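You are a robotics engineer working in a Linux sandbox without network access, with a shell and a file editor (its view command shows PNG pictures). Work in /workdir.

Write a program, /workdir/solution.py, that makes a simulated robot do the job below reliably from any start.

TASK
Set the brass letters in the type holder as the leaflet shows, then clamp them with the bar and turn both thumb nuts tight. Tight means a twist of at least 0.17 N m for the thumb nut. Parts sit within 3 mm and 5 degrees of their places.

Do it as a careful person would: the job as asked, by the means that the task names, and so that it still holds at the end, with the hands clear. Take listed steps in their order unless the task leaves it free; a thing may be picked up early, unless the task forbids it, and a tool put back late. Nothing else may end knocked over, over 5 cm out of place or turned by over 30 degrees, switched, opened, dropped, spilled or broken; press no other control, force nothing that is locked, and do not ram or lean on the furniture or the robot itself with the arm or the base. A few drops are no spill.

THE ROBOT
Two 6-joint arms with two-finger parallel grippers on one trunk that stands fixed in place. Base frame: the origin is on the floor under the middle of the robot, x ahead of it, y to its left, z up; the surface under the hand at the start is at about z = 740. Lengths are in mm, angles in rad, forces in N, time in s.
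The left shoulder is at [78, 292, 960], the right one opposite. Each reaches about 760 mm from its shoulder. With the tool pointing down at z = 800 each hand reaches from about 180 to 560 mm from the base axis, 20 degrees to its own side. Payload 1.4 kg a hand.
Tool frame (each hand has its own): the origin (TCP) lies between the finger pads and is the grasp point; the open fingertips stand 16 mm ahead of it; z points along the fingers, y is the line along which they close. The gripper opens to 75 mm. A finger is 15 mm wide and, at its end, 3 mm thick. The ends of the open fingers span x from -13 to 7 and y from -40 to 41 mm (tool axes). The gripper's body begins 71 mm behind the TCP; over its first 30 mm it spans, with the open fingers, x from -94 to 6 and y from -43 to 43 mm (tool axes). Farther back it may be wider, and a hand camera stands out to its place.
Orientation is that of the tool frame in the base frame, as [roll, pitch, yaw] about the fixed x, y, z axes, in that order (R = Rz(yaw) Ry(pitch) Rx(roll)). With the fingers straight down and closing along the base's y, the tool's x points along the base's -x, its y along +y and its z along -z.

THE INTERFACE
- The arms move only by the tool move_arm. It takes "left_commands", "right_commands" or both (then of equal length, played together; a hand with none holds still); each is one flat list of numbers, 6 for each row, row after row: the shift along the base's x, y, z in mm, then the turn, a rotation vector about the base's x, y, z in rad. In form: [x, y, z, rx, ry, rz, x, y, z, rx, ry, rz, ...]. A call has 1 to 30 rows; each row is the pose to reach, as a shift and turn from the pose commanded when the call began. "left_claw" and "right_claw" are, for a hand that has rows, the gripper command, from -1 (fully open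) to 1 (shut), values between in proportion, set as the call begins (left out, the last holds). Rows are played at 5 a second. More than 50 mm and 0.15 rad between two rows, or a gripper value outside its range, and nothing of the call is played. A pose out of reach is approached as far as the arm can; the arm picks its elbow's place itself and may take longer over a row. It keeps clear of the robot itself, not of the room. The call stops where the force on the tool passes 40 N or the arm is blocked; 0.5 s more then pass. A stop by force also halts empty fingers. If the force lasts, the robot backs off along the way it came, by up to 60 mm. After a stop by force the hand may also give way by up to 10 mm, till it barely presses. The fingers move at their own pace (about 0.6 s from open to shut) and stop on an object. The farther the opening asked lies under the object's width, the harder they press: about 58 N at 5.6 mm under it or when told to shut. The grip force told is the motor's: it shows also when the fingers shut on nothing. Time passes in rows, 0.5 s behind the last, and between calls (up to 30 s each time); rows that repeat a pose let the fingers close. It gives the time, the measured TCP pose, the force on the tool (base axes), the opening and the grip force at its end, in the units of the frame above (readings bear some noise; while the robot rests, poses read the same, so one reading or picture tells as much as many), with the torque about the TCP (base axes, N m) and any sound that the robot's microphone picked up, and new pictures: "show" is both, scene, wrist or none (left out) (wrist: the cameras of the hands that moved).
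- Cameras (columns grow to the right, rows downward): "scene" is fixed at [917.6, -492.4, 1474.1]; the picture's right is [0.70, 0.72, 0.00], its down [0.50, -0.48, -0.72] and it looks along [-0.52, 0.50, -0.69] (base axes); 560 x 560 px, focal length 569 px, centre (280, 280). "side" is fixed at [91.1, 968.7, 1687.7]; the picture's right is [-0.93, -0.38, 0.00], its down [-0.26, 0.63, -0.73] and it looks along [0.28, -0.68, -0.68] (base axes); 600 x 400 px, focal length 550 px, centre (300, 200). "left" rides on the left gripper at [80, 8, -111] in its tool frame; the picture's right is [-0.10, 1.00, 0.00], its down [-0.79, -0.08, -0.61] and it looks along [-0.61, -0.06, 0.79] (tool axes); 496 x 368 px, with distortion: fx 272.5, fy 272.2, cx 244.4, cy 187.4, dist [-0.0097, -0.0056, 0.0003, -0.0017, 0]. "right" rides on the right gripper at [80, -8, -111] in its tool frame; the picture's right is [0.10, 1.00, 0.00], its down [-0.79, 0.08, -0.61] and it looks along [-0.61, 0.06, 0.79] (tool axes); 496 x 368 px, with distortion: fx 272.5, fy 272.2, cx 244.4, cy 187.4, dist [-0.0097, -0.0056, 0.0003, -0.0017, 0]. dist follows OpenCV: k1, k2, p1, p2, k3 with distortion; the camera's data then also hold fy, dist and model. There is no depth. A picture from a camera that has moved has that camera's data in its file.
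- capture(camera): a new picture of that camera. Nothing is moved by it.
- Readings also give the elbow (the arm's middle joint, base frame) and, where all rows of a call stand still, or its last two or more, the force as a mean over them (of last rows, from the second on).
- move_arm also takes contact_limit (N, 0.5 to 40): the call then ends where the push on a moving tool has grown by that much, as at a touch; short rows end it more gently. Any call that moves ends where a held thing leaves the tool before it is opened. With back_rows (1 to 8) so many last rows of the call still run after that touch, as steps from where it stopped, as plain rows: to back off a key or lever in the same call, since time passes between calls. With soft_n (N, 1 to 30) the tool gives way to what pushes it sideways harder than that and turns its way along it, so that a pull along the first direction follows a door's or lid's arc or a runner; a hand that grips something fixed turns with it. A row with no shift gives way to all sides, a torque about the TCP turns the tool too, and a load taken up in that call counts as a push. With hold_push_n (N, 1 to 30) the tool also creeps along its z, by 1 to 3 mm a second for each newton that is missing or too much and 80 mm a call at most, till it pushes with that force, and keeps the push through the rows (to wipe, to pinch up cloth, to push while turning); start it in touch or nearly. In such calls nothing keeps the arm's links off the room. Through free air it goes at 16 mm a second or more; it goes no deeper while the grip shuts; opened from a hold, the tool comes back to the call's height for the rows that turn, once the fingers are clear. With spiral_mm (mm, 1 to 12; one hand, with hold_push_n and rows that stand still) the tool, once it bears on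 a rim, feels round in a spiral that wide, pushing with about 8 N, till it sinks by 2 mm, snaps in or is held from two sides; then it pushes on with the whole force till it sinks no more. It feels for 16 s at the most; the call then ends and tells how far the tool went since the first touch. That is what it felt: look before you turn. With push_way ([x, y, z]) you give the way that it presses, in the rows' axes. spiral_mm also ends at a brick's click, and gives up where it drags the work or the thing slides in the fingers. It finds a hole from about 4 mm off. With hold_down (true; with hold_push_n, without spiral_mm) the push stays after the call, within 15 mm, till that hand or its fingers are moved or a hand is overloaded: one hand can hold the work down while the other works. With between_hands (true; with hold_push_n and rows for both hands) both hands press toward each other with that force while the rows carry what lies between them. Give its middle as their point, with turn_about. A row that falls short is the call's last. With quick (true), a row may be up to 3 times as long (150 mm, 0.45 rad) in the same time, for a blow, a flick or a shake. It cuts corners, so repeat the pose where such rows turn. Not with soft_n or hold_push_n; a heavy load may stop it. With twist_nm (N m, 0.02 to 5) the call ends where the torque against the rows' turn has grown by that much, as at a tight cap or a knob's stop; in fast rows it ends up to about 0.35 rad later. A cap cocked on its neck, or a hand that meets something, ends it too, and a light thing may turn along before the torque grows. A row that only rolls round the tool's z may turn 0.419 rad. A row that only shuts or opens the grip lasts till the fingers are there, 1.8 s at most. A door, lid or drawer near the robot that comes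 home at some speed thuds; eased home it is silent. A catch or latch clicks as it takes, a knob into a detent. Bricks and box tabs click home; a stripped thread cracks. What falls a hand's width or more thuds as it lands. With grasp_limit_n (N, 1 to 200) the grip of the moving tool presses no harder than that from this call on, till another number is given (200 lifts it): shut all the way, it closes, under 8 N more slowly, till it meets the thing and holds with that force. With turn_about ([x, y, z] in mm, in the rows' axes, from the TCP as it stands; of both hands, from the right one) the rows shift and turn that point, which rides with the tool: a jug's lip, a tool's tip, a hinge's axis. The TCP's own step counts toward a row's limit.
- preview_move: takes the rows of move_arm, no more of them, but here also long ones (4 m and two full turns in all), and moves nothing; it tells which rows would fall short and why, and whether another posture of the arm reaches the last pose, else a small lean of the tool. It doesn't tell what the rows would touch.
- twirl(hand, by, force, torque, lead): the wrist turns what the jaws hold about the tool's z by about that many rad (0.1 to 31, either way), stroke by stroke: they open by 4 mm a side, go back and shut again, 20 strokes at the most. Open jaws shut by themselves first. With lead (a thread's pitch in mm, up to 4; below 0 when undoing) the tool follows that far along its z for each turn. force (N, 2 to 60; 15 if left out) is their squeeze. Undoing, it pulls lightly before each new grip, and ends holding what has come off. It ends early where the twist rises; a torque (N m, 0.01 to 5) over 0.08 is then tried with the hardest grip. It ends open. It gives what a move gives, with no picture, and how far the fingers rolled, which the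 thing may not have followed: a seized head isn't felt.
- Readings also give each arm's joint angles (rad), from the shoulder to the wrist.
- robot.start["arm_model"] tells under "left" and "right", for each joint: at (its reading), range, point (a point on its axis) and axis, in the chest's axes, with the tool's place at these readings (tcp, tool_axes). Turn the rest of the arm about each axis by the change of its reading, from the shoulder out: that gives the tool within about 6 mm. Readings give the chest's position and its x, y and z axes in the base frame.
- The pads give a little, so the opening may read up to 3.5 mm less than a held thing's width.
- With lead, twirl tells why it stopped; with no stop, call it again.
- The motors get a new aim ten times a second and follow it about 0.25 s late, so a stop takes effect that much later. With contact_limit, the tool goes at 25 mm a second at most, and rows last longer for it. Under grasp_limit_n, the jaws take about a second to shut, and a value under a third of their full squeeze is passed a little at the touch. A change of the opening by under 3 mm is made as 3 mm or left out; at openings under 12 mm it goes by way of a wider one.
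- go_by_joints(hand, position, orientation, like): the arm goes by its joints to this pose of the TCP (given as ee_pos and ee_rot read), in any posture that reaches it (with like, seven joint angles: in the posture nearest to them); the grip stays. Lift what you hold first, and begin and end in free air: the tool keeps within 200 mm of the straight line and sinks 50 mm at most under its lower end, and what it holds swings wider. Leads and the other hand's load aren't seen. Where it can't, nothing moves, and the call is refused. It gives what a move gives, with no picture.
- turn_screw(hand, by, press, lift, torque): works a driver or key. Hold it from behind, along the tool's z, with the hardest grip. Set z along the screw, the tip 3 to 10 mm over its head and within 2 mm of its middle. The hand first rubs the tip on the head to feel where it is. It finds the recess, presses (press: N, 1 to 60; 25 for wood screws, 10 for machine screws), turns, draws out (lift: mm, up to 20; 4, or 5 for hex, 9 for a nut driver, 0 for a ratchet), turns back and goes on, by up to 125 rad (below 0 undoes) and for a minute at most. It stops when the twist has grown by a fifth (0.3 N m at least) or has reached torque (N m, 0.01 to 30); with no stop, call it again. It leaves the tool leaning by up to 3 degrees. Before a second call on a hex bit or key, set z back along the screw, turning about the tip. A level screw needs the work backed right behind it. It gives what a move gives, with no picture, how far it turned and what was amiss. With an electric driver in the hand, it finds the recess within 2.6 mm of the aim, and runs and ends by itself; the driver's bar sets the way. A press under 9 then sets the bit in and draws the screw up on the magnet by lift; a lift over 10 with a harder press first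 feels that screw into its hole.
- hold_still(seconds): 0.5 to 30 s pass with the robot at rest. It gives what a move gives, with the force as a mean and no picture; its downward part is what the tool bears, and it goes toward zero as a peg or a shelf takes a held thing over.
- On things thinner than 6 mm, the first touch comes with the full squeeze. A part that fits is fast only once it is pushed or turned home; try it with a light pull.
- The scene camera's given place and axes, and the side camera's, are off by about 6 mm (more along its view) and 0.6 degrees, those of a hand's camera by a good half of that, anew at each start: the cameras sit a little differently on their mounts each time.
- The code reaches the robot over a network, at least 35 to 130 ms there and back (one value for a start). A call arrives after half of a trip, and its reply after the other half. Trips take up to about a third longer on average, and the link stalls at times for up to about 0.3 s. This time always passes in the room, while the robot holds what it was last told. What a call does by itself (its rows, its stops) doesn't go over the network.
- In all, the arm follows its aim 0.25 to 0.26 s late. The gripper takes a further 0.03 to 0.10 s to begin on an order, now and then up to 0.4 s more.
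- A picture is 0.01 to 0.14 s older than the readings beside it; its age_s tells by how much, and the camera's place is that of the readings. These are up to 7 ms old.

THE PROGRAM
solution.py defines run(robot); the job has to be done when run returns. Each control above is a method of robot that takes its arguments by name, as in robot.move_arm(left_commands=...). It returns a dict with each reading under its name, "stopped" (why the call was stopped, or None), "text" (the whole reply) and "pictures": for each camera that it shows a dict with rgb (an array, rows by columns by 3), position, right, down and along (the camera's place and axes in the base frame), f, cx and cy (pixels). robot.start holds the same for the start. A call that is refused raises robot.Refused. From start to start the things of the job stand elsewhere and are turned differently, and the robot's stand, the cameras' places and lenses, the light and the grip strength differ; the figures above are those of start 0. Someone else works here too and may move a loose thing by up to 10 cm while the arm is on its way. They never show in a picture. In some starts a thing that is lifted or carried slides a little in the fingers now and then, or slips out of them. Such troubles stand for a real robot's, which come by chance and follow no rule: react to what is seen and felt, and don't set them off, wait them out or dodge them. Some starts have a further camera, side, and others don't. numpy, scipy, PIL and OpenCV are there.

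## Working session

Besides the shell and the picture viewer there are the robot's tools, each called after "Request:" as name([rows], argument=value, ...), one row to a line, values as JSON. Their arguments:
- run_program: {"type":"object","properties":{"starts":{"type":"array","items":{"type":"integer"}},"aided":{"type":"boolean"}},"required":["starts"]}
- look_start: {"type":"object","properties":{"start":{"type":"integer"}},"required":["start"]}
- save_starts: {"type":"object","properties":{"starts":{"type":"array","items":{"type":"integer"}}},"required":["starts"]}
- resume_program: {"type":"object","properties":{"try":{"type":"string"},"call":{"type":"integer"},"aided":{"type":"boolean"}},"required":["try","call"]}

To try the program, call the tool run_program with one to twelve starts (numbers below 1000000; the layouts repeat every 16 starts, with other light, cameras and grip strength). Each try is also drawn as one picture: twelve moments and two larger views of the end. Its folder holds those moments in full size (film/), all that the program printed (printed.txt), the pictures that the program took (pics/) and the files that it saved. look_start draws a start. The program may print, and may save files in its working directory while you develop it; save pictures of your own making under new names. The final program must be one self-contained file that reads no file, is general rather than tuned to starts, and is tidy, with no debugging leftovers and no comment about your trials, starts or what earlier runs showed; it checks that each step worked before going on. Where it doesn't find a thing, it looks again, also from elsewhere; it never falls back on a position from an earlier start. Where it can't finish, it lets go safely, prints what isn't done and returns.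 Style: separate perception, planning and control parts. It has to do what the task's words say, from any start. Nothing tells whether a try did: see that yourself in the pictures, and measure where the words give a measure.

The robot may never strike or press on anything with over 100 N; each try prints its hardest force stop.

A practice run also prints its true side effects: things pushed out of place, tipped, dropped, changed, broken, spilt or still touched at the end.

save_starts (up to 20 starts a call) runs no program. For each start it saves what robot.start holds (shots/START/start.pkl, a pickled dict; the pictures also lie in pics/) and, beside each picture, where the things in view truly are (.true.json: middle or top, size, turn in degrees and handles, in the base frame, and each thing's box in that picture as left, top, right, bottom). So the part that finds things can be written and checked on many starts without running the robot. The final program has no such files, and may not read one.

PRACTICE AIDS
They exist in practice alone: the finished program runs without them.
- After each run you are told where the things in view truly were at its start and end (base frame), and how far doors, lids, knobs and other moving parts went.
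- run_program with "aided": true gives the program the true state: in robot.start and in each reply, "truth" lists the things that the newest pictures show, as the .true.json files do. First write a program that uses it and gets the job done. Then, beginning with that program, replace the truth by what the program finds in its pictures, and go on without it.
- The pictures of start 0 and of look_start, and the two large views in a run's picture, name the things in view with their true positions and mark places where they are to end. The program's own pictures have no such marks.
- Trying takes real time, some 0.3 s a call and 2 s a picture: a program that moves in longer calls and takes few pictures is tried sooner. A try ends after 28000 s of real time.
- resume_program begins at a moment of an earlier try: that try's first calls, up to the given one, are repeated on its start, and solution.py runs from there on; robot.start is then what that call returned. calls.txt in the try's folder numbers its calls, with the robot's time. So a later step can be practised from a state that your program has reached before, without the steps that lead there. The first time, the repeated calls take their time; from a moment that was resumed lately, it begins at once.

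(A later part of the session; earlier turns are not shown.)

```bash
cd /workdir && cat src/30_view.py src/35_fit.py
```

```text
# ======================================================================================
# Perception: pictures, edges, and where the hands and the fixtures truly are
# ======================================================================================


def camera_pose(picture):
    axes = np.array([picture["right"], picture["down"], picture["along"]]).T
    return pose(picture["position"], Rotation.from_matrix(axes).as_rotvec())


def is_blue(rgb):
    return rgb[..., 2] > 1.05 * rgb[..., 0] + 7


def is_red(rgb):
    return rgb[..., 0] - rgb[..., 1] > 3 * abs(rgb[..., 1] - rgb[..., 2]) + 0.15 * rgb[..., 0] + 8


def brassiness(rgb):
    """About 1 on brass, 0 on grey, felt and wood."""
    red, green, blue = np.moveaxis(rgb, -1, 0)
    yellow = (green - blue - 0.85 * np.maximum(red - green, 0)) / (np.minimum(green, 170) + 22)
    return np.clip((yellow - 0.045) / 0.1, 0, 1) * (red > 0.9 * green)


class View:
    """One picture of a hand's camera. `camera` and `tool` are set by the calibration."""

    def __init__(self, picture, side, opening):
        self.side, self.opening = side, opening
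        self.focal = np.array([picture["f"], picture.get("fy", picture["f"])])
        self.centre = np.array([picture["cx"], picture["cy"]]) - 0.5
        self.dist = picture.get("dist", np.zeros(5))
        rgb = cv2.GaussianBlur(np.asarray(picture["rgb"], np.float32), (0, 0), 0.6)
        some = rgb[::4, ::4].reshape(-1, 3) + 1
        grey = some[(some.min(1) > 60) & (some.max(1) < np.minimum(1.35 * some.min(1), 250))]
        cast = np.median(grey / grey.mean(1, keepdims=True), 0) if len(grey) > 200 else np.ones(3)
        self.rgb = (rgb / cast).astype(np.float32)
        self.shine = self.rgb[..., 0] + self.rgb[..., 1] - 0.6 * self.rgb[..., 2]
        self.size = np.array(rgb.shape[1::-1])
        glare = np.minimum(rgb[..., 0], rgb[..., 1]) > 246
        self.rgb[glare, 2] = np.minimum(self.rgb[glare, 2], 0.8 * self.rgb[glare, 1])
        self.rgb[glare, 0] = self.rgb[glare, 1]
        self.brass = brassiness(self.rgb)
        self.camera = self.tool = np.eye(4)
        self.hidden = np.zeros(rgb.shape[:2], np.uint8)

    @property
    def eye(self):
        return self.camera[:3, 3]

    def _distort(self, flat):
        x, y = flat[..., 0], flat[..., 1]
        k1, k2, p1, p2 = self.dist[:4]
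        r = x * x + y * y
        radial = 1 + k1 * r + k2 * r * r
        return np.stack([x * radial + 2 * p1 * x * y + p2 * (r + 2 * x * x),
                         y * radial + 2 * p2 * x * y + p1 * (r + 2 * y * y)], -1)

    def project(self, points):
        local = (points - self.eye) @ self.camera[:3, :3]
        flat = np.clip(local[..., :2] / np.maximum(local[..., 2:], 1e-3), -2, 2)
        return self._distort(flat) * self.focal + self.centre

    def slope(self, points):
        """How the pixels of points move with the points."""
        local = (points - self.eye) @ self.camera[:3, :3]
        depth = np.maximum(local[..., 2:], 1.0)
        axes = self.camera[:3, :3].T
        return (axes[:2] - (local[..., :2] / depth)[..., None] * axes[2]) * (self.focal / depth)[..., None]

    def on_level(self, pixels, z):
        """Where the rays through pixels meet a level plane."""
        seen = flat = (np.asarray(pixels, float) - self.centre) / self.focal
        for _ in range(2):
            flat = flat + seen - self._distort(flat)
        rays = np.concatenate([flat, np.ones_like(flat[..., :1])], -1) @ self.camera[:3, :3].T
        return self.eye + rays * ((z - self.eye[2]) / np.minimum(rays[..., 2], -1e-3))[..., None]

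    def sample(self, image, pixels):
        where = pixels.reshape(-1, 2).astype(np.float32)
        count = len(where)
        where = np.resize(where, (count // 512 + 1, 512, 2))
        values = cv2.remap(image, where, None, cv2.INTER_LINEAR, borderMode=cv2.BORDER_REPLICATE)
        return values.reshape(-1, *image.shape[2:])[:count].reshape(pixels.shape[:-1] + image.shape[2:])

    def shows(self, pixels, hidden=None):
        """Whether pixels lie in the picture and are not hidden."""
        inside = ((pixels > 2) & (pixels < self.size - 3)).all(-1)
        spot = np.clip(np.round(pixels).astype(int), 0, self.size - 1)
        return inside & ((self.hidden if hidden is None else hidden)[spot[..., 1], spot[..., 0]] == 0)

    def paint(self, solids, grow=0):
        """The pixels covered by convex solids, each given by its corners."""
        mask = np.zeros_like(self.hidden)
        for corners in solids:
            hull = cv2.convexHull((self.project(corners) * 8).astype(np.int32))
            cv2.fillConvexPoly(mask, hull, 1, shift=3)
        return cv2.dilate(mask, np.ones((2 * grow + 1,) * 2, np.uint8)) if grow else mask

    def trace(self, outline, reach, hidden=None):
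        """Search across each point of an outline for its edge: which were found, where, and the normals."""
        pixels, slope = self.project(outline.points), self.slope(outline.points)
        along = (slope @ outline.along[..., None])[..., 0]
        normal = unit(along[:, ::-1] * (1, -1))
        normal *= np.sign(np.einsum("ni,nij,nj->n", normal, slope, outline.outward))[:, None]
        steps = np.arange(-np.ceil(reach) - 2, np.ceil(reach) + 2.1, 0.5)
        spots = pixels[:, None] + steps[:, None] * normal[:, None]
        colours, kind = self.sample(self.rgb, spots), outline.kind[:, None]
        change = (colours[:, 2:] - colours[:, :-2])[:, 3:-3]
        rise = np.where(kind < BRASS, np.einsum("nsc,nc->ns", change, EDGE_COLOURS[outline.kind % BRASS]), norm(change))
        inner, outer = colours[:, :-8], colours[:, 8:]
        fits = np.select([kind == BLUE, kind == RED, kind == BRASS],
                         [is_blue(inner) & ~is_blue(outer), is_red(colours[:, 1:-7]),
                          brassiness(inner) > brassiness(outer) + 0.3], True)
        fits = fits[:, 1:-1] & (rise[:, 1:-1] >= np.maximum(np.maximum(rise[:, 2:], rise[:, :-2]), 3))
        rows = np.arange(len(rise))
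        best = np.argmax(rise[:, 1:-1] * fits * (1 - 0.3 * (steps[5:-5] / reach) ** 2), 1)
        before, peak, after = (rise[rows, best + k] for k in range(3))
        offset = steps[5:-5][best] + 0.25 * (before - after) / np.minimum(before - 2 * peak + after, -1e-6)
        good = fits[rows, best]
        found = pixels + (good * offset)[:, None] * normal
        return good & self.shows(pixels, hidden) & self.shows(found, hidden), found, normal

    def misfit(self, points, found, normal):
        """Distances (pixels) of points from their edges, and how these change with the points."""
        return ((self.project(points) - found) * normal).sum(-1), (normal[:, None] @ self.slope(points))[:, 0]


def trust(residual, scale):
    """Weights that shut out what fits badly."""
    return 1 / (1 + (residual / scale) ** 2) ** 2


def find_patch(views, is_colour, half, z, cell, near=None):
    """Best place for a coloured rectangle on a level plane: x, y, yaw, and the share of it seen."""
    xs, ys = np.arange(60, 860, cell), np.arange(-800, 800, cell)
    points = grid(xs, ys, [z]).reshape(len(xs), len(ys), 3)
    votes, count = np.zeros((2, len(xs), len(ys)), np.float32)
    for view in views:
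        pixels = view.project(points)
        seen = view.shows(pixels)
        votes += seen * np.where(is_colour(view.sample(view.rgb, pixels)), 1.0, -0.4)
        count += seen
    votes /= np.maximum(count, 1)
    if near is not None:
        votes[~near(points)] = 0
    span = np.arange(-(int(norm(half) / cell) + 6), int(norm(half) / cell) + 7) * cell
    best = (0, 0, 0, -1)
    for yaw in np.arange(-24, 25, 2) * DEG:
        local = abs(grid(span, span, [0]) @ spin(Z, yaw)[:3, :3])[:, :2].reshape(len(span), len(span), 2)
        inside, band = (local < half).all(-1), (local < np.add(half, 4 * cell)).all(-1)
        kernel = (inside / inside.sum() - 0.5 * (band & ~inside) / max(inside.sum(), (band & ~inside).sum()))
        score = cv2.filter2D(votes, -1, kernel.astype(np.float32), borderType=cv2.BORDER_CONSTANT)
        i, j = np.unravel_index(np.argmax(score), score.shape)
        best = max(best, (xs[i], ys[j], yaw, score[i, j]), key=lambda entry: entry[3])
    return np.array(best[:3]), best[3]


def find_stripe(view):
    """The pixels of both ends of the holder's red stripe, and whether all of it shows; None if it is not there."""
    place, share = find_patch([view], is_red, np.array([3.1, STRIPE[2]]), TABLE + RAIL, 2.0)
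    if share < 0.4:
        return None
    frame = pose((*place[:2], TABLE + RAIL), place[2] * Z)
    pixels = np.argwhere(is_red(view.rgb) & (view.hidden == 0))[:, ::-1]
    local = carry(inv(frame), view.on_level(pixels, TABLE + RAIL))
    local = local[(abs(local[:, 0]) < 9) & (abs(local[:, 1]) < STRIPE[2] + 60)]
    line, (low, high) = np.polyfit(local[:, 1], local[:, 0], 1), np.percentile(local[:, 1], [0.3, 99.7])
    along = lambda ys: view.project(carry(frame, np.c_[np.polyval(line, ys), ys, 0 * ys]))
    whole = view.shows(along(np.linspace(low - 8, high + 8, 60))).all() and 0.8 < (high - low) / STRIPE[2] / 2 < 1.2
    return along(np.array([low, high])), whole


class Calibration:
    """Least-squares estimate of the arms' errors, the cameras' mounts and the fixtures' places.

    Each arm has joint offsets, joint flex under load, backlash, a step of its base and a step of
    its camera. Each fixture (holder, left tray, right tray) has x, y and yaw.
    """

    SPREAD = np.r_[np.full(6, 2.5 * DEG), np.array([0.01, 0.1, 0.2, 0.5, 0.5, 0.5]) * DEG, np.full(6, 0.04 * DEG),
                   10, 10, 10, DEG, DEG, DEG, 4, 4, 4, np.full(3, 0.4 * DEG)]
    USUAL = np.r_[np.zeros(6), 0, 0.03, 0.02, 0.3, 0.3, 0, -0.13, -0.04, 0, -0.03, -0.07, -0.04, np.zeros(12)] * DEG
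    PART = {"left": slice(0, 30), "right": slice(30, 60)}
    EDGE_NOISE = 0.8  # pixels; neighbouring edge points err together, so more than one point's noise

    def __init__(self, chains, mounts):
        self.chains, self.mounts = chains, mounts
        self.expected = np.r_[self.USUAL, self.USUAL, np.zeros(9)]
        self.x = self.expected.copy()
        self.prior = np.diag(np.r_[self.SPREAD, self.SPREAD, np.tile([60, 60, 0.2], 3)] ** -2.0)
        self.cov = inv(self.prior)
        self.known, self.fingers_seen = [False] * 3, set()
        self.records = {side: [] for side in SIDES}

    def fixture(self, index, x=None):
        px, py, yaw = (self.x[60:] if x is None else x)[3 * index:3 * index + 3]
        return pose((px, py, TABLE), yaw * Z)

    def add_fixture(self, index, place):
        self.x[60 + 3 * index:63 + 3 * index] = self.expected[60 + 3 * index:63 + 3 * index] = place
        self.known[index] = True

    def mount(self, side):
        return nudge(self.mounts[side], self.x[self.PART[side]][24:])

    def _stand(self, side):
        base = pose(self.chains[side].base)
        return nudge(base, self.x[self.PART[side]][18:24]) @ inv(base)

    def _error(self, side, q, lash):
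        x, torque = self.x[self.PART[side]], self.chains[side].mechanics(q)[2]
        return x[:6] + x[6:12] * torque + x[12:18] * lash, torque

    def tool(self, side, q, lash=0.0):
        """The true tool pose at these joint readings."""
        return self._stand(side) @ self.chains[side].tool(q + self._error(side, q, lash)[0])

    def joints(self, side, tool):
        """The joint readings at which the tool truly has this pose (NaN if out of reach)."""
        q = self.chains[side].joints(inv(self._stand(side)) @ tool)
        rough = np.nan_to_num(q) - self.x[self.PART[side]][:6]
        return q - self._error(side, rough, 0.0)[0]

    def _predict(self, side, q, lash):
        """Camera poses, their derivatives by the arm's unknowns, and the scatter of single poses."""
        error, torque = self._error(side, q, lash)
        tool, jacobian, _ = self.chains[side].mechanics(q + error)
        tool = self._stand(side) @ tool
        camera = tool @ self.mount(side)

        def relay(origin):
            turning = np.broadcast_to(np.eye(6)[3:], q.shape[:-1] + (3, 6))
            return np.concatenate([lever(camera[..., :3, 3] - origin), turning], -2)

        joints = relay(tool[..., :3, 3]) @ jacobian
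        mount = np.zeros_like(joints)
        mount[..., :3, :3] = mount[..., 3:, 3:] = tool[..., :3, :3]
        basis = np.concatenate([joints, joints * torque[..., None, :], joints * lash[..., None, :],
                                relay(self.chains[side].base), mount], -1)
        scatter = joints @ np.swapaxes(joints, -1, -2) * (0.08 * DEG) ** 2
        return camera, basis, scatter + np.diag(np.repeat([0.3, 0.04 * DEG], 3) ** 2)

    def _place(self, view, camera):
        view.camera, view.tool = camera, camera @ inv(self.mount(view.side))

    def foresee(self, view, q, lash):
        """Give a view the camera pose that the readings alone suggest."""
        self._place(view, self._predict(view.side, q, lash)[0])
        solids = [carry(view.tool, solid) for solid in hand_solids(view.opening)]
        view.hidden = view.paint(solids, 2 if view.side in self.fingers_seen else 12)

    def locate(self, view, q, lash, covers=(), hint=None):
        """Fit a view to the fixtures' edges and learn from it. Gives the number of edge points that fit.

        covers are solids that may hide edges; hint pairs points of the holder with their rough pixels.
        """
        self.foresee(view, q, lash)
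        start, basis, scatter = self._predict(view.side, q, lash)
        link = np.zeros((15, 69))
        link[:6, self.PART[view.side]], link[6:, 60:] = basis, np.eye(9)
        cov = link @ self.cov @ link.T
        cov[:6, :6] += scatter
        prior, z = inv(cov), np.zeros(15)
        hidden = view.hidden | view.paint(covers, 3) | cv2.dilate((view.brass > 0.9).astype(np.uint8), None)

        def equations(index, local, found, normal):
            place = self.fixture(index, self.x[60:] + z[6:])
            points = carry(place, local)
            residual, slope = view.misfit(points, found, normal)
            rows = np.zeros((len(points), 15))
            rows[:, :6] = -np.einsum("ni,nij->nj", slope, lever(points - view.eye))
            moves = lever(points - place[:3, 3])[..., [0, 1, 5]]
            rows[:, 6 + 3 * index:9 + 3 * index] = np.einsum("ni,nij->nj", slope, moves)
            return residual, rows

        def improve(matches, scale, noise):
            for _ in range(3):
                residual, rows = map(np.concatenate, zip(*(equations(*match) for match in matches)))
                weight = trust(residual, scale) / noise ** 2
                info, pull = rows.T @ (rows * weight[:, None]), rows.T @ (weight * residual)
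                step = -np.linalg.solve(info + prior, pull + prior @ z)
                z[:] += step
                self._place(view, nudge(start, z[:6]))
            return residual, info, pull + info @ step

        if hint is not None:
            improve([(0, *hint, np.tile(axis, (len(hint[0]), 1))) for axis in np.eye(2)], 500.0, 3.0)
        reaches = (12, 7, 4, 2.5) if hint is not None or len(self.records[view.side]) < 12 else (6, 3, 2)
        for reach in reaches:
            matches, expected = [], 0
            for index in np.flatnonzero(self.known):
                local = FIXTURE_OUTLINES[index]
                outline = local.at(self.fixture(index, self.x[60:] + z[6:]))
                sight = unit(view.eye - outline.points)
                facing = (sight * outline.outward).sum(1)
                clear = np.select([outline.kind == DARK, outline.kind == LIGHT], [facing < -0.03, facing > 0.2], True)
                keep = clear & (sight[:, 2] > 0.3) & ((outline.kind >= BLUE) | (reach < 7))
                good, found, normal = view.trace(outline[keep], reach, hidden)
                matches.append((index, local.points[keep][good], found[good], normal[good]))
                expected += view.shows(view.project(outline.points[keep]), hidden).sum()
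            if sum(len(match[1]) for match in matches) < 15:
                self._place(view, start)
                return 0
            residual, info, pull = improve(matches, max(0.7, reach / 2.5), max(self.EDGE_NOISE, reach / 3))
        fitting = int((abs(residual) < 1).sum())
        if fitting < 0.58 * expected or z @ prior @ z > 150:
            self._place(view, start)
            return 0
        values, vectors = np.linalg.eigh(info)
        strong = values > 1e-4
        root = (vectors * np.sqrt(values * strong)).T
        target = -(vectors.T @ pull) * strong / np.sqrt(np.maximum(values, 1e-4))
        soften = inv(np.linalg.cholesky(np.eye(15) + root[:, :6] @ scatter @ root[:, :6].T))
        self.records[view.side].append((q, lash, view.camera, self.x[60:] + z[6:], soften @ root, soften @ target))
        self.solve()
        self._place(view, view.camera)
        return fitting

    def fit_fingers(self, view):
        """Learn from the fingertips in a view how the camera sits on the hand."""
        local, part = finger_outline(view.opening), self.PART[view.side]
        index = np.arange(part.start + 24, part.stop)
        prior, step, nothing = inv(self.cov[np.ix_(index, index)]), np.zeros(6), 0 * view.hidden
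        for reach in (14, 8, 4, 2, 2):
            view.camera = nudge(self.mounts[view.side], self.x[index] + step)
            good, found, normal = view.trace(local, reach, nothing)
            residual, slope = view.misfit(local.points[good], found[good], normal[good])
            rows = -np.einsum("ni,nij->nj", slope, lever(local.points[good] - view.eye))
            weight = trust(residual, reach) / self.EDGE_NOISE ** 2
            info = rows.T @ (rows * weight[:, None])
            step = step - np.linalg.solve(info + prior, rows.T @ (weight * residual) + prior @ step)
        if (abs(residual) < 1).sum() < 0.7 * len(local.points):
            return False
        total = self.prior @ self.expected
        total[index] += (info + prior) @ step + info @ self.x[index]
        self.prior[np.ix_(index, index)] += info
        self.expected = np.linalg.solve(self.prior, total)
        self.fingers_seen.add(view.side)
        self.solve()
        return True

    def solve(self):
        for _ in range(2):
            info, pull = self.prior.copy(), self.prior @ (self.x - self.expected)
            for side, records in self.records.items():
                if not records:
                    continue
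                q, lash, camera, fixtures, root, target = map(np.array, zip(*records))
                predicted, basis, _ = self._predict(side, q, lash)
                away = np.concatenate([gap(predicted, camera), self.x[60:] - fixtures], 1)
                residual = (root @ away[..., None])[..., 0] - target
                rows = np.zeros((len(q), 15, 69))
                rows[..., self.PART[side]], rows[..., 60:] = root[..., :6] @ basis, root[..., 6:]
                weight = np.ones(len(q)) if len(q) < 4 else 1 / (1 + (residual ** 2).sum(1) / 30)
                rows, residual = rows * weight[:, None, None] ** 0.5, residual * weight[:, None] ** 0.5
                rows = rows.reshape(-1, 69)
                info, pull = info + rows.T @ rows, pull + rows.T @ residual.ravel()
            self.cov = inv(info)
            self.x = self.x - self.cov @ pull


# ======================================================================================
# Perception: reading and fitting single parts
# ======================================================================================


def pieces_of(kind, place):
    return [carry(place, piece) for piece in SHAPES[kind].pieces]


@lru_cache(maxsize=4000)
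def draw_face(kind, slant, blur):
    """The top and the walls of a face's relief as seen aslant, and the grid on which they are given."""
    slant, top = np.array(slant), ink(kind)
    level, relief = (NUT_HEIGHT, 0.0) if kind == "nut" else (TYPE_HEIGHT, TYPE_HEIGHT - BODY_HEIGHT)
    walls = np.max([np.roll(top, np.round(slant * relief * k / 3 / GRAIN).astype(int), (0, 1)) for k in range(4)], 0)
    span = np.arange(-12, 13) * GRAIN / blur
    offsets = grid(span, span)
    kernel = np.exp(-0.5 * ((offsets @ inv(np.eye(2) + np.outer(slant, slant))) * offsets).sum(1))
    drawn = cv2.filter2D(np.dstack([top, walls - top]), -1, (kernel / kernel.sum()).reshape(len(span), -1))
    half = (7.5, 7.5) if kind == "nut" else (BODY_DEPTH / 2 - 1.4, WIDTHS[kind] / 2 - 1.4)
    xs, ys = (3 * (np.arange(-int(h / CELL), int(h / CELL) + 1) + round(s * relief / CELL)) for h, s in zip(half, slant))
    drawn = drawn[np.ix_((xs + SHEET).clip(0, 2 * SHEET), (ys + SHEET).clip(0, 2 * SHEET))]
    return drawn[..., 0], drawn[..., 1], grid(xs * GRAIN, ys * GRAIN, [level]).astype(np.float32)


def face_sight(view, place):
    """How a view sees the face of a part: the cosine, the slant, and the blur in mm."""
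    sight = carry(inv(place), view.eye) - 25 * Z
    slant = np.round(10 * sight[:2] / max(sight[2], 0.25 * norm(sight))) / 10
    return unit(sight)[2], tuple(slant), round(0.95 * norm(sight) / view.focal[0], 1)


def evidence(kind, likeness):
    """How strongly a likeness speaks for a kind; a narrow glyph explains less than a wide one."""
    return -np.log(1.03 - max(likeness, 0) ** 2) * WIDTHS.get(kind, 18.0) ** 0.5


def read_face(view, place, reach, kinds, turns, hidden=None):
    """Search the plane of a face for glyphs. Gives for each kind its likeness and pose, the best first."""
    span = np.arange(-int((reach + 14) / CELL), int((reach + 14) / CELL) + 1) * CELL
    plane = grid(span, span, [NUT_HEIGHT if "nut" in kinds else TYPE_HEIGHT])
    best = {kind: (kind, -1.0, place) for kind in kinds}
    for frame in place @ spin(Z, np.asarray(turns, float)):
        pixels = view.project(carry(frame, plane))
        patch = view.sample(view.shine, pixels).reshape(len(span), -1)
        unseen = cv2.blur((~view.shows(pixels, hidden)).reshape(patch.shape).astype(np.float32), (19, 19)) > 0.15
        for kind in kinds:
            top, walls, points = draw_face(kind, *face_sight(view, frame)[1:])
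            score = cv2.matchTemplate(patch, top + 0.5 * walls, cv2.TM_CCOEFF_NORMED)
            i, j = np.array(top.shape) // 2
            xs, ys = span[i:-i] - points[:, 0].mean(), span[j:-j] - points[:, 1].mean()
            score[unseen[i:-i, j:-j] | (np.hypot(xs[:, None], ys) > reach)] = -1
            row, column = np.unravel_index(np.argmax(score), score.shape)
            if score[row, column] > best[kind][1]:
                best[kind] = kind, float(score[row, column]), frame @ pose((xs[row], ys[column], 0))
    return sorted(best.values(), key=lambda entry: -evidence(*entry[:2]))


def face_equations(view, kind, place, hidden):
    """The likeness of a face, and points on it with their misfits, slopes and weights; None if it is not seen."""
    cosine, slant, blur = face_sight(view, place)
    if cosine < 0.25:
        return None
    top, walls, local = draw_face(kind, slant, blur)
    blur /= cosine ** 0.5
    inset = np.c_[local[:, :2] - local[0, :2], local[-1, :2] - local[:, :2]]
    rim = np.exp(-0.5 * ((inset + 0.5) / (blur + 0.2)) ** 2)  # stray light from the face's four edges
    points = carry(place, local)
    pixels = view.project(points)
    seen = view.shows(pixels, hidden)
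    if seen.mean() < 0.65:
        return None
    top, walls, local, rim, points, pixels = (a[seen] for a in (top.ravel(), walls.ravel(), local, rim, points, pixels))
    values = view.sample(view.shine, pixels).astype(float)
    gains = np.linalg.lstsq(np.c_[top, walls, top ** 0, rim], values, rcond=1e-3)[0]
    shade = top + walls * np.clip(gains[1] / max(gains[0], 1), 0, 0.9)
    likeness = float(np.corrcoef(shade, values + 1e-4 * shade)[0, 1])
    gradient = np.stack([view.sample(view.shine, pixels + d) - view.sample(view.shine, pixels - d)
                         for d in np.eye(2) / 2], -1)
    centre = carry(place, SHAPES[kind].middle)
    rows = np.einsum("ni,nij->nj", (gradient[:, None] @ view.slope(points))[:, 0], lever(points - centre))
    basis = np.linalg.qr(np.c_[shade, top ** 0, shade[:, None] * local[:, :2], rim])[0]
    rest, rows = values - basis @ (basis.T @ values), rows - basis @ (basis.T @ rows)
    noise = rest.std() + 1e-3
    return likeness, rest, rows, trust(rest, 4 * noise) * (0.25 / blur / noise) ** 2


def passage(origins, ways, low, high):
    """Where lines enter and leave a box; they miss it if they would leave before they enter."""
    ends = np.sort((np.array([low, high])[:, None] - origins) / (ways + 1e-9), 0)
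    return ends[0].max(-1), ends[1].min(-1)


def silhouette(view, kind, place):
    """The edges along which a part stands out from its background."""
    shape = SHAPES[kind]
    sight = unit(carry(inv(place), view.eye) - shape.points)
    first, second = (sight * shape.first).sum(1), (sight * shape.second).sum(1)
    keep = first * second < 0
    if kind in WIDTHS:  # a block's face is dark, and brass behind brass shows no edge
        keep &= (shape.points[:, 2] < BODY_HEIGHT - 0.01) | (sight[:, 2] < 0)
    outward = unit(shape.first * abs(second)[:, None] + shape.second * abs(first)[:, None])
    if kind in WIDTHS:
        for low, high in shape.boxes:
            keep &= np.greater(*passage(shape.points + 0.5 * outward, sight, low, high))
    edge, rounding = (STEEL, 0.1) if kind == "bar" else (BRASS, 0.4)
    return Outline(shape.points - rounding * outward, shape.along, outward, np.full(len(keep), edge))[keep].at(place)


@dataclass
class Fit:
    """A part's pose in a view, with how well its face and its outline agree there (NaN: not seen)."""

    kind: str
    pose: np.ndarray
    face: float
    outline: float


FREE = np.diag([6, 6, 6, 0.2, 0.2, 0.2])
LEVEL = np.diag([6, 6, 0, 0, 0, 0.2])


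def fit_part(view, kind, place, spread, masks=(None, None), reaches=(4, 3, 2, 2, 2), face=True):
    """Refine a part's pose from its face and its outline.

    The columns of spread are the steps, about the part's middle, by which the pose may be off.
    The masks hold the pixels that cannot show the face, and those that cannot show the outline.
    """
    middle = pose(SHAPES[kind].middle)
    start, z = place @ middle, np.zeros(spread.shape[1])
    for reach in reaches:
        outline = silhouette(view, kind, place)
        expected = view.shows(view.project(outline.points), masks[1]).sum()
        good, found, normal = view.trace(outline, reach, masks[1])
        misfit, slope = view.misfit(outline.points[good], found[good], normal[good])
        rows = np.einsum("ni,nij->nj", slope, lever(outline.points[good] - carry(place, SHAPES[kind].middle)))
        parts = [(misfit, rows, trust(misfit, max(1.2, reach / 1.5)) / 1.5 ** 2)]
        glyph = face_equations(view, kind, place, masks[0]) if face else None
        residual, rows, weight = map(np.concatenate, zip(*parts, *([glyph[1:]] if glyph else [])))
        rows = rows @ spread
        z = z - np.linalg.solve(rows.T @ (rows * weight[:, None]) + np.eye(len(z)), rows.T @ (weight * residual) + z)
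        place = nudge(start, spread @ z) @ inv(middle)
    share = trust(misfit, 2.0).sum() / expected if expected > 10 else np.nan
    return Fit(kind, place, glyph[0] if glyph else np.nan, share)


def cover(view, kind, place, masks):
    """How much of a part's picture is brass, how much of a band round it, and how much of it shows."""
    body = view.paint(pieces_of(kind, place))
    band = (cv2.dilate(body, np.ones((7, 7), np.uint8)) > body) & (masks[1] == 0)
    inside = (body > 0) & (masks[0] == 0)
    showing = view.shows(view.project(carry(place, SHAPES[kind].points)), masks[0]).mean()
    return view.brass[inside].sum() / max(inside.sum(), 1), view.brass[band].sum() / max(band.sum(), 1), showing


def match_outlines(view, guesses, reach, blocked):
    """Shift each guess (kind, pose) over the table to where its picture covers the brass best; best first."""
    centre = view.project(carry(guesses[0][1], SHAPES[guesses[0][0]].middle))
    scale = view.focal[0] / norm(guesses[0][1][:3, 3] - view.eye)
    small, large = int(24 * scale) + 4, int((24 + reach) * scale) + 4
    window = lambda image, half: cv2.getRectSubPix(image, (2 * half + 1,) * 2, tuple(map(float, np.round(centre))))
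    votes = window(((2 * view.brass - 1) * (blocked == 0)).astype(np.float32), large)
    found = []
    for kind, place in guesses:
        body = window(view.paint(pieces_of(kind, place)), small)
        band = cv2.dilate(body, np.ones((5, 5), np.uint8)) - body
        score = cv2.matchTemplate(votes, (body - 0.5 * band).astype(np.float32), cv2.TM_CCORR)
        shift = np.array(np.unravel_index(np.argmax(score), score.shape))[::-1] - (large - small)
        middle = carry(place, SHAPES[kind].middle)
        found.append((score.max(), kind, shifted(place, view.on_level(view.project(middle) + shift, middle[2]) - middle)))
    return [entry[1:] for entry in sorted(found, key=lambda entry: -entry[0])]
```

```bash
cd /workdir && cat src/45_world.py src/50_space.py src/55_route.py
```

```text
# ======================================================================================
# Perception: keeping track of the parts
# ======================================================================================


@dataclass(eq=False)
class Thing:
    """A loose part. While its face has not been read, its kind is a guess from its outline."""

    kind: str
    pose: np.ndarray
    read: bool = False
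    grain: float = 9.0  # mm a pixel in the view that gave its pose
    seen: int = 0  # the number of the view that last showed it
    looks: int = 0
    failures: int = 0
    done: bool = False
    views: list = field(default_factory=list)

    @property
    def middle(self):
        return carry(self.pose, SHAPES[self.kind].middle)

    @property
    def upright(self):
        return self.pose[2, 2] > 0.99

    def solids(self):
        return [box(self.pose, low, high) for low, high in SHAPES[self.kind].boxes]


class World:
    """What the program believes about the table."""

    def __init__(self, start):
        self.chains = {side: Chain(start, side) for side in SIDES}
        mounts = {}
        for side in SIDES:
            turn = Rotation.from_euler("xyz", start[f"{side}_ee_rot"]).as_rotvec()
            mounts[side] = inv(pose(start[f"{side}_ee_pos"], turn)) @ camera_pose(start["pictures"][side])
        self.calibration = Calibration(self.chains, mounts)
        self.things = []
        self.views = 0

    @property
    def holder(self):
        return self.calibration.fixture(0)

    def walls(self):
        """The tall things that stand still."""
        return robot_solids(self.chains) + (leaflet_solids(self.holder) if self.calibration.known[0] else [])

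    def space(self, without=(), holder=True):
        solids = self.walls()
        if self.calibration.known[0] and holder:
            solids.append(box(self.holder, (-HOLDER_HALF[0], -HOLDER_HALF[1], 0), (*HOLDER_HALF, SPINE)))
            solids += [box(self.holder, (-3, y - 3, 0), (3, y + 3, STUD_TOP)) for y in (-STUD_Y, STUD_Y)]
        half = np.add(FELT_HALF, TRAY_BORDER)
        for index in (1, 2):
            if self.calibration.known[index]:
                solids.append(box(self.calibration.fixture(index), (*-half, 0), (*half, FELT - TABLE)))
        if self.calibration.known[2]:
            solids += [box(self.calibration.fixture(2), (x - 6, -100, 0), (x + 6, -50, 16)) for x in (-60, 60)]
        return Space(solids + [solid for thing in self.things if thing not in without for solid in thing.solids()])

    def grounds(self, point):
        """The heights of the level tops that a part with its middle over this point may rest on."""
        local = abs(carry(inv(self.holder), point))[:2]
        if (local < HOLDER_HALF).all():
            return [TABLE + FLOOR, TABLE + RAIL] if local[1] < ROWS[0][2] else [TABLE + RAIL]
        for index in (1, 2):
            local = abs(carry(inv(self.calibration.fixture(index)), point))[:2]
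            if self.calibration.known[index] and (local < np.add(FELT_HALF, TRAY_BORDER)).all():
                return [FELT]
        return [TABLE]

    def in_sight(self, view, point):
        """Whether a point lies over the table, with no wall between it and the camera."""
        x, y, _ = carry(inv(self.holder), point)
        for place, half in self.walls():
            eye, end = carry(inv(place), np.array([view.eye, point]))
            enter, leave = passage(eye[None], end - eye, -half, half)
            if max(enter[0], 0) < min(leave[0], 1):
                return False
        return -235 < x < 260 and abs(y) < 560

    def masks(self, view, point, thing=None):
        """The pixels that other things hide in front of a point, and those that they take up at all."""
        others = [other for other in self.things if other is not thing and other.kind != "lump"
                  and np.cross(unit(other.middle - view.eye), unit(point - view.eye)) @ np.cross(
                      unit(other.middle - view.eye), unit(point - view.eye)) < (1.0 if other.kind == "bar" else 0.2)]
        nearer = [other for other in others if other.kind != "bar"
                  and norm((other.middle - view.eye)[:2]) < norm((point - view.eye)[:2])]
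        paint = lambda things, grow: view.paint([p for t in things for p in pieces_of(t.kind, t.pose)], grow)
        return view.hidden | paint(nearer, 0), view.hidden | paint(others, 2)

    def lower(self, view, kind, place, height):
        """Move a part along the line of sight till its lowest corner is at this height."""
        ray = carry(place, SHAPES[kind].middle * (1, 1, 1.6)) - view.eye
        return shifted(place, ray * (height - carry(place, SHAPES[kind].corners)[:, 2].min()) / min(ray[2], -1.0))

    def refine(self, view, kind, place, masks, face=True):
        """Fit a part freely; if it then nearly rests on a level top, make it rest there."""
        fit = fit_part(view, kind, place, FREE, masks, face=face)
        ups = RESTS[:, 2, :3] @ fit.pose[:3, :3].T
        up = ups[np.argmax(ups[:, 2])]
        low = carry(fit.pose, SHAPES[kind].corners)[:, 2].min()
        if up[2] < np.cos(10 * DEG):
            if abs(low - TABLE) < 6:
                fit.pose = self.lower(view, kind, fit.pose, TABLE)
            return fit
        centre = pose(SHAPES[kind].middle * (1, 1, 1.6))
        place = nudge(fit.pose @ centre, np.r_[0, 0, 0, np.cross(up, Z)]) @ inv(centre)
        for height in sorted((TABLE, TABLE + FLOOR, FELT, TABLE + RAIL), key=lambda height: abs(height - low)):
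            laid = self.lower(view, kind, place, height)
            close = abs(height - low) < 0.03 * norm(laid[:3, 3] - view.eye) + 2
            if close and height in self.grounds(carry(laid, SHAPES[kind].middle)):
                return fit_part(view, kind, laid, LEVEL, masks, (2, 2, 2), face)
        return fit

    def read(self, view, faces, reach, turns, masks, kinds=tuple(WIDTHS)):
        """The best fit of a glyph or a nut near any of these poses of a face; None if nothing fits."""
        guesses = [guess for place in faces if face_sight(view, place)[0] > 0.35
                   for guess in read_face(view, place, reach, kinds, turns, masks[0])[:4] if guess[1] > 0.55]
        fits = [self.refine(view, kind, place, masks) for kind, _, place in guesses]
        fits = [fit for fit in fits if fit.face > 0.9 and not fit.outline < 0.15 + 0.3 * (fit.kind == "nut")
                and cover(view, fit.kind, fit.pose, masks)[0] > 0.15]
        return max(fits, key=lambda fit: evidence(fit.kind, fit.face), default=None)

    def guess_lying(self, view, thing, masks):
        """The lying block whose outline agrees best with all close views of a thing."""
        turns = [spin(Z, yaw) @ RESTS[rest] for rest in (1, 3) for yaw in np.arange(0, 360, 15) * DEG]
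        turns += [spin(Z, yaw) @ RESTS[5] for yaw in np.arange(0, 180, 20) * DEG]
        ground = self.grounds(thing.middle)[-1]
        guesses = [(kind, resting(kind, turn, thing.middle, ground)) for kind in "ILTV" for turn in turns]
        guesses = match_outlines(view, guesses, 14, masks[1])[:8] + [(thing.kind, thing.pose)] * (thing.kind in WIDTHS)
        flip = lambda kind, place: nudge(place @ pose(SHAPES[kind].middle), np.pi * np.eye(6)[5]) @ pose(-SHAPES[kind].middle)
        guesses += [(kind, flip(kind, place)) for kind, place in guesses[:3] + guesses[8:]]
        thing.views = thing.views[-3:] + [view]
        best = (0.45, "lump", thing.pose)
        all_masks = [self.masks(seen, thing.middle, thing) for seen in thing.views]
        for kind, place in guesses:
            scores = []
            for seen, seen_masks in zip(thing.views, all_masks):
                fit = fit_part(seen, kind, place, LEVEL, seen_masks, (4, 2, 2), face=False)
                inside, round_it, _ = cover(seen, kind, fit.pose, seen_masks)
                blank = face_sight(seen, place)[0] > 0.45  # a face in plain sight would have been read
                scores.append((np.nan_to_num(fit.outline) + inside - round_it) / 2 - 0.3 * blank)
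                place = fit.pose
            best = max(best, (np.mean(scores), kind, place), key=lambda entry: entry[0])
        thing.score=best[0]
        return best[1:] if best[1] != "lump" else ("lump", resting("lump", RESTS[0], thing.middle, ground))

    def identify(self, view, thing):
        """Try to tell what an unread thing is."""
        masks, ground = self.masks(view, thing.middle, thing), self.grounds(thing.middle)[-1]
        under = lambda height: pose(view.on_level(view.project(thing.middle), ground + 0.6 * height) * (1, 1, 0) + ground * Z)
        fit = self.read(view, [under(NUT_HEIGHT)], 14, [0], masks, ("nut",))
        fit = fit or self.read(view, [under(TYPE_HEIGHT)], 18, np.arange(0, 360, 15) * DEG, masks)
        if not fit and norm(thing.middle - view.eye) < 240:
            thing.kind, thing.pose = self.guess_lying(view, thing, masks)
            if thing.kind != "lump":
                ends = [thing.pose, thing.pose @ pose(BODY_HEIGHT * Z, np.pi * X)]
                fit = self.read(view, ends, 7, np.arange(4) * np.pi / 2, masks)
        if fit:
            self.take(thing, view, fit)

    def take(self, thing, view, fit):
        thing.kind, thing.pose, thing.read, thing.views = fit.kind, fit.pose, True, []
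        thing.grain, thing.seen = self.grain(view, fit.pose), self.views

    @staticmethod
    def grain(view, place):
        return norm(place[:3, 3] - view.eye) / view.focal[0] / max(face_sight(view, place)[0], 0.3) ** 0.5

    def follow(self, view, thing):
        """Check a known thing against a view. Tells whether it is still there."""
        masks = self.masks(view, thing.middle, thing)
        inside, _, showing = cover(view, thing.kind, thing.pose, masks)
        if showing < 0.8:
            return True
        if inside < 0.08:
            return False
        if not thing.read:
            self.identify(view, thing)
            thing.seen = self.views
            return True
        grain, cosine = self.grain(view, thing.pose), face_sight(view, thing.pose)[0]
        if cosine > 0.4 and grain < 1.3:
            kinds = tuple(WIDTHS) if thing.kind in WIDTHS and grain < 0.9 * thing.grain else (thing.kind,)
            fit = self.read(view, [thing.pose], 6, [0], masks, kinds)
            if fit and (grain < max(1.3 * thing.grain, 0.8) or norm(fit.pose[:3, 3] - thing.pose[:3, 3]) > 5):
                self.take(thing, view, fit)
            return bool(fit) or thing.done or showing < 0.97 or cosine < 0.6
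        if not thing.upright and norm(thing.middle - view.eye) < 220:
            fit = self.refine(view, thing.kind, thing.pose, masks, face=False)
            if fit.outline > 0.55:
                thing.pose, thing.seen = fit.pose, self.views
            return not fit.outline < 0.25
        return True

    def discover(self, view, covers=()):
        """Add the brass in a view that no known thing explains."""
        for _ in range(20):
            known = view.paint([piece for thing in self.things for piece in pieces_of(thing.kind, thing.pose)] + list(covers), 4)
            loose = ((view.brass > 0.6) & (known == 0) & (view.hidden == 0)).astype(np.uint8)
            loose = cv2.morphologyEx(cv2.morphologyEx(loose, cv2.MORPH_OPEN, np.ones((2, 2))), cv2.MORPH_CLOSE, np.ones((5, 5)))
            depth = cv2.distanceTransform(loose, cv2.DIST_L2, 3)
            count, labels, stats, centres = cv2.connectedComponentsWithStats(loose)
            blobs = []
            for label in range(1, count):
                own = depth * (labels == label)
                core = np.argwhere(own > 0.7 * own.max())[:, ::-1]
                pixel = core[np.argmin(norm(core - centres[label]))]
                point = view.on_level(pixel, TABLE + 18)
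                scale = norm(point - view.eye) / view.focal[0]
                if (own.max() * scale > 4.5 and 130 < stats[label, 4] * scale ** 2 < 5000 and scale < 1.35
                        and unit(view.eye - point)[2] > 0.55 and self.in_sight(view, point)):
                    blobs.append((scale, point))
            blobs = [blob for blob in blobs if all(norm((blob[1] - thing.middle)[:2]) > 14 for thing in self.things)]
            if not blobs:
                return
            point = min(blobs, key=lambda blob: blob[0])[1]
            self.things.append(Thing("lump", resting("lump", RESTS[0], point, self.grounds(point)[-1]), seen=self.views))
            self.identify(view, self.things[-1])
            self.merge(self.things[-1])

    def merge(self, thing):
        """Drop what is known of others that take up the place of this thing."""
        reach = lambda other: 22 if other.kind == "lump" and thing.read else 11
        self.things = [other for other in self.things if other is thing or other.kind == "bar"
                       or norm((other.middle - thing.middle)[:2]) > reach(other)]

    def observe(self, view, held=None):
        """Bring the things up to date with a view."""
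        self.views += 1
        for thing in sorted(self.things, key=lambda thing: (not thing.read, norm(thing.middle - view.eye))):
            near = norm(thing.middle - view.eye) < 370 and unit(view.eye - thing.middle)[2] > 0.35
            if thing not in self.things or thing is held or thing.kind == "bar" or not near:
                continue
            if view.shows(view.project(thing.middle)) and self.in_sight(view, thing.middle):
                if not self.follow(view, thing):
                    self.things.remove(thing)
                elif thing.seen == self.views:
                    self.merge(thing)
        self.discover(view)


# ======================================================================================
# Planning: free space
# ======================================================================================


def box(place, low, high):
    """A box given by its extent in a frame: pose of its middle and half sizes."""
    low, high = np.array(low, float), np.array(high, float)
    return place @ pose((low + high) / 2), (high - low) / 2


def corners(solid):
    return carry(solid[0], grid([-1, 1], [-1, 1], [-1, 1]) * solid[1])


def depth_in(points, solid):
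    """Signed distance of points from a box."""
    over = abs((points - solid[0][:3, 3]) @ solid[0][:3, :3]) - solid[1]
    return norm(np.maximum(over, 0)) + np.minimum(over.max(-1), 0)


def hand_points(opening):
    """Balls (x, y, z, radius; tool frame) that stand for the fingers, the gripper and the camera."""
    balls = []
    for z, far, thick in ((15, -6, 2), (8, -10, 4), (0, -16, 5.5), (-10, -25, 8), (-22, -36, 11), (-36, -50, 15),
                          (-50, -68, 22), (-62, -92, 30)):
        xs = np.linspace(6, far, int((6 - far) / (7 if z > -20 else 14)) + 2)
        for y in {opening / 2 + 1, opening / 2 + thick - 1}:
            balls.append(grid(xs, [-y, y], [z], [1 if z > -20 else 3]))
    balls.append(grid(np.linspace(-86, -2, 5), np.linspace(-36, 36, 4), [-80], [10]))
    balls.append(grid([-44], [0], [-115, -145, -175], [33]))
    balls.append(grid(np.linspace(0, 66, 5), [0], [-126], [9]))
    balls.append([[87, 0, -120, 22]])
    return np.vstack(balls)


class Space:
    """The obstacles round the hands, as boxes."""

    def __init__(self, solids):
        self.solids = list(solids)

    def clearance(self, tools, balls, up_to=30.0):
        """For each tool pose, the least distance of these balls from any obstacle."""
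        tools = np.asarray(tools)
        points = carry(tools.reshape(-1, 4, 4), balls[:, :3]).reshape(-1, 3)
        radius = np.tile(balls[:, 3], len(points) // len(balls))
        least = np.minimum(points[:, 2] - TABLE - radius, up_to)
        for solid in self.solids:
            span = corners(solid)
            near = np.flatnonzero(points[:, 2] - radius < span[:, 2].max() + up_to)
            for axis in range(2):
                apart = abs(points[near, axis] - solid[0][axis, 3]) - radius[near]
                near = near[apart < np.ptp(span[:, axis]) / 2 + up_to]
            least[near] = np.minimum(least[near], depth_in(points[near], solid) - radius[near])
        return least.reshape(*tools.shape[:-2], len(balls)).min(-1)


def robot_solids(chains):
    """The plate that carries the arms, and the arms' feet."""
    solids = [box(np.eye(4), (-150, -440, 790), (163, 440, 863))]
    for chain in chains.values():
        for turn in (0, 45 * DEG):
            solids.append(box(pose(chain.base, turn * Z), (-48, -48, -100), (48, 48, 120)))
    return solids


def leaflet_solids(holder):
    """The leaflet stands behind the holder and leans away from it."""
    return [box(holder @ pose((146, 0, 0), 30 * DEG * Y), (0, -255, -20), (200, 180, 320))]


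CRUISE = TABLE + 62  # above this height nothing stands on the table


def joint_line(a, b, step=0.085):
    """Joint path from a to b that starts and ends gently."""
    count = int(np.max(abs(b - a) * [1.3, 1.3, 1.1, 0.8, 0.8, 0.7]) / step * 1.3) + 3
    t = np.arange(1, count + 1) / count
    return a + np.outer(0.4 * t + 0.6 * t * t * (3 - 2 * t), b - a)


def plan_route(calibration, side, space, balls, start, goal):
    """Joint paths from start to goal that keep clear of everything, the best first."""
    chain = calibration.chains[side]
    ends = calibration.tool(side, np.array([start, goal]))
    ways = [[]]
    for shift in ((0, 0, 35), (0, 0, 80), (45, 0, 30), (80, 0, 70)):
        lifted = calibration.joints(side, shifted(ends, shift))
        lifted = [q for q in lifted if chain.slack(q) > 0.03]
        ways += [[q] for q in lifted] + [lifted]
    for azimuth in (start[0], (start[0] + goal[0]) / 2, goal[0]):
        middle = np.array([azimuth, 0.15, 1.65, 1.15, 0, (start[5] + goal[5]) / 2])
        ways += [way[:1] + [middle] + way[1:] for way in ways[:13:3]]
    needed = min(14.0, space.clearance(ends, balls).min() - 0.5)
    for way in ways:
        stops = [start, *way, goal]
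        path = np.vstack([joint_line(a, b) for a, b in zip(stops, stops[1:])])
        tools = calibration.tool(side, path)
        from_ends = norm(tools[:, None, :3, 3] - ends[:, :3, 3]).min(1)
        if (space.clearance(tools, balls) >= np.minimum(needed + 0.2 * from_ends, 16.0)).all():
            yield path


def plan_vantage(calibration, side, space, balls, q, target, distance, sight=-Z, yaw=None):
    """Joint angles from which the camera sees a target well, looking along `sight` if it can; best first."""
    chain, mount = calibration.chains[side], calibration.mount(side)
    yaws, pitches, rolls = (grid(np.arange(-180, 180, 15), np.arange(-45, 46, 10), np.arange(-45, 46, 15)) * DEG).T
    tools = pointing_down((0, 0, 0), yaws, pitches) @ spin(X, rolls)
    ray = unit(np.array([-0.33, 0, 1]))
    tools[:, :3, 3] = target - tools[:, :3, :3] @ (mount[:3, 3] + distance * ray)
    joints = calibration.joints(side, tools)
    cost = np.arccos(np.clip(tools[:, :3, :3] @ ray @ sight, -1, 1)) + 0.06 * np.nan_to_num(norm(joints - q))
    if yaw is not None:
        cost += 0.5 * abs(np.angle(np.exp(1j * (yaws - yaw))))
    order = [k for k in np.argsort(cost) if chain.slack(joints[k]) > 0.1 and joints[k, 2] > 0.55][:150]
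    if not order:
        return []
    low = (carry(tools[order], balls[:, :3])[..., 2] - balls[:, 3]).min(1)
    beam = np.c_[mount[:3, 3] + np.outer(np.arange(20, distance - 45, 10), ray), np.zeros(len(np.arange(20, distance - 45, 10)))]
    clear = (space.clearance(tools[order], balls) > 15) & (space.clearance(tools[order], beam) > 6)
    return joints[order][clear & (low > CRUISE - 8)]
```

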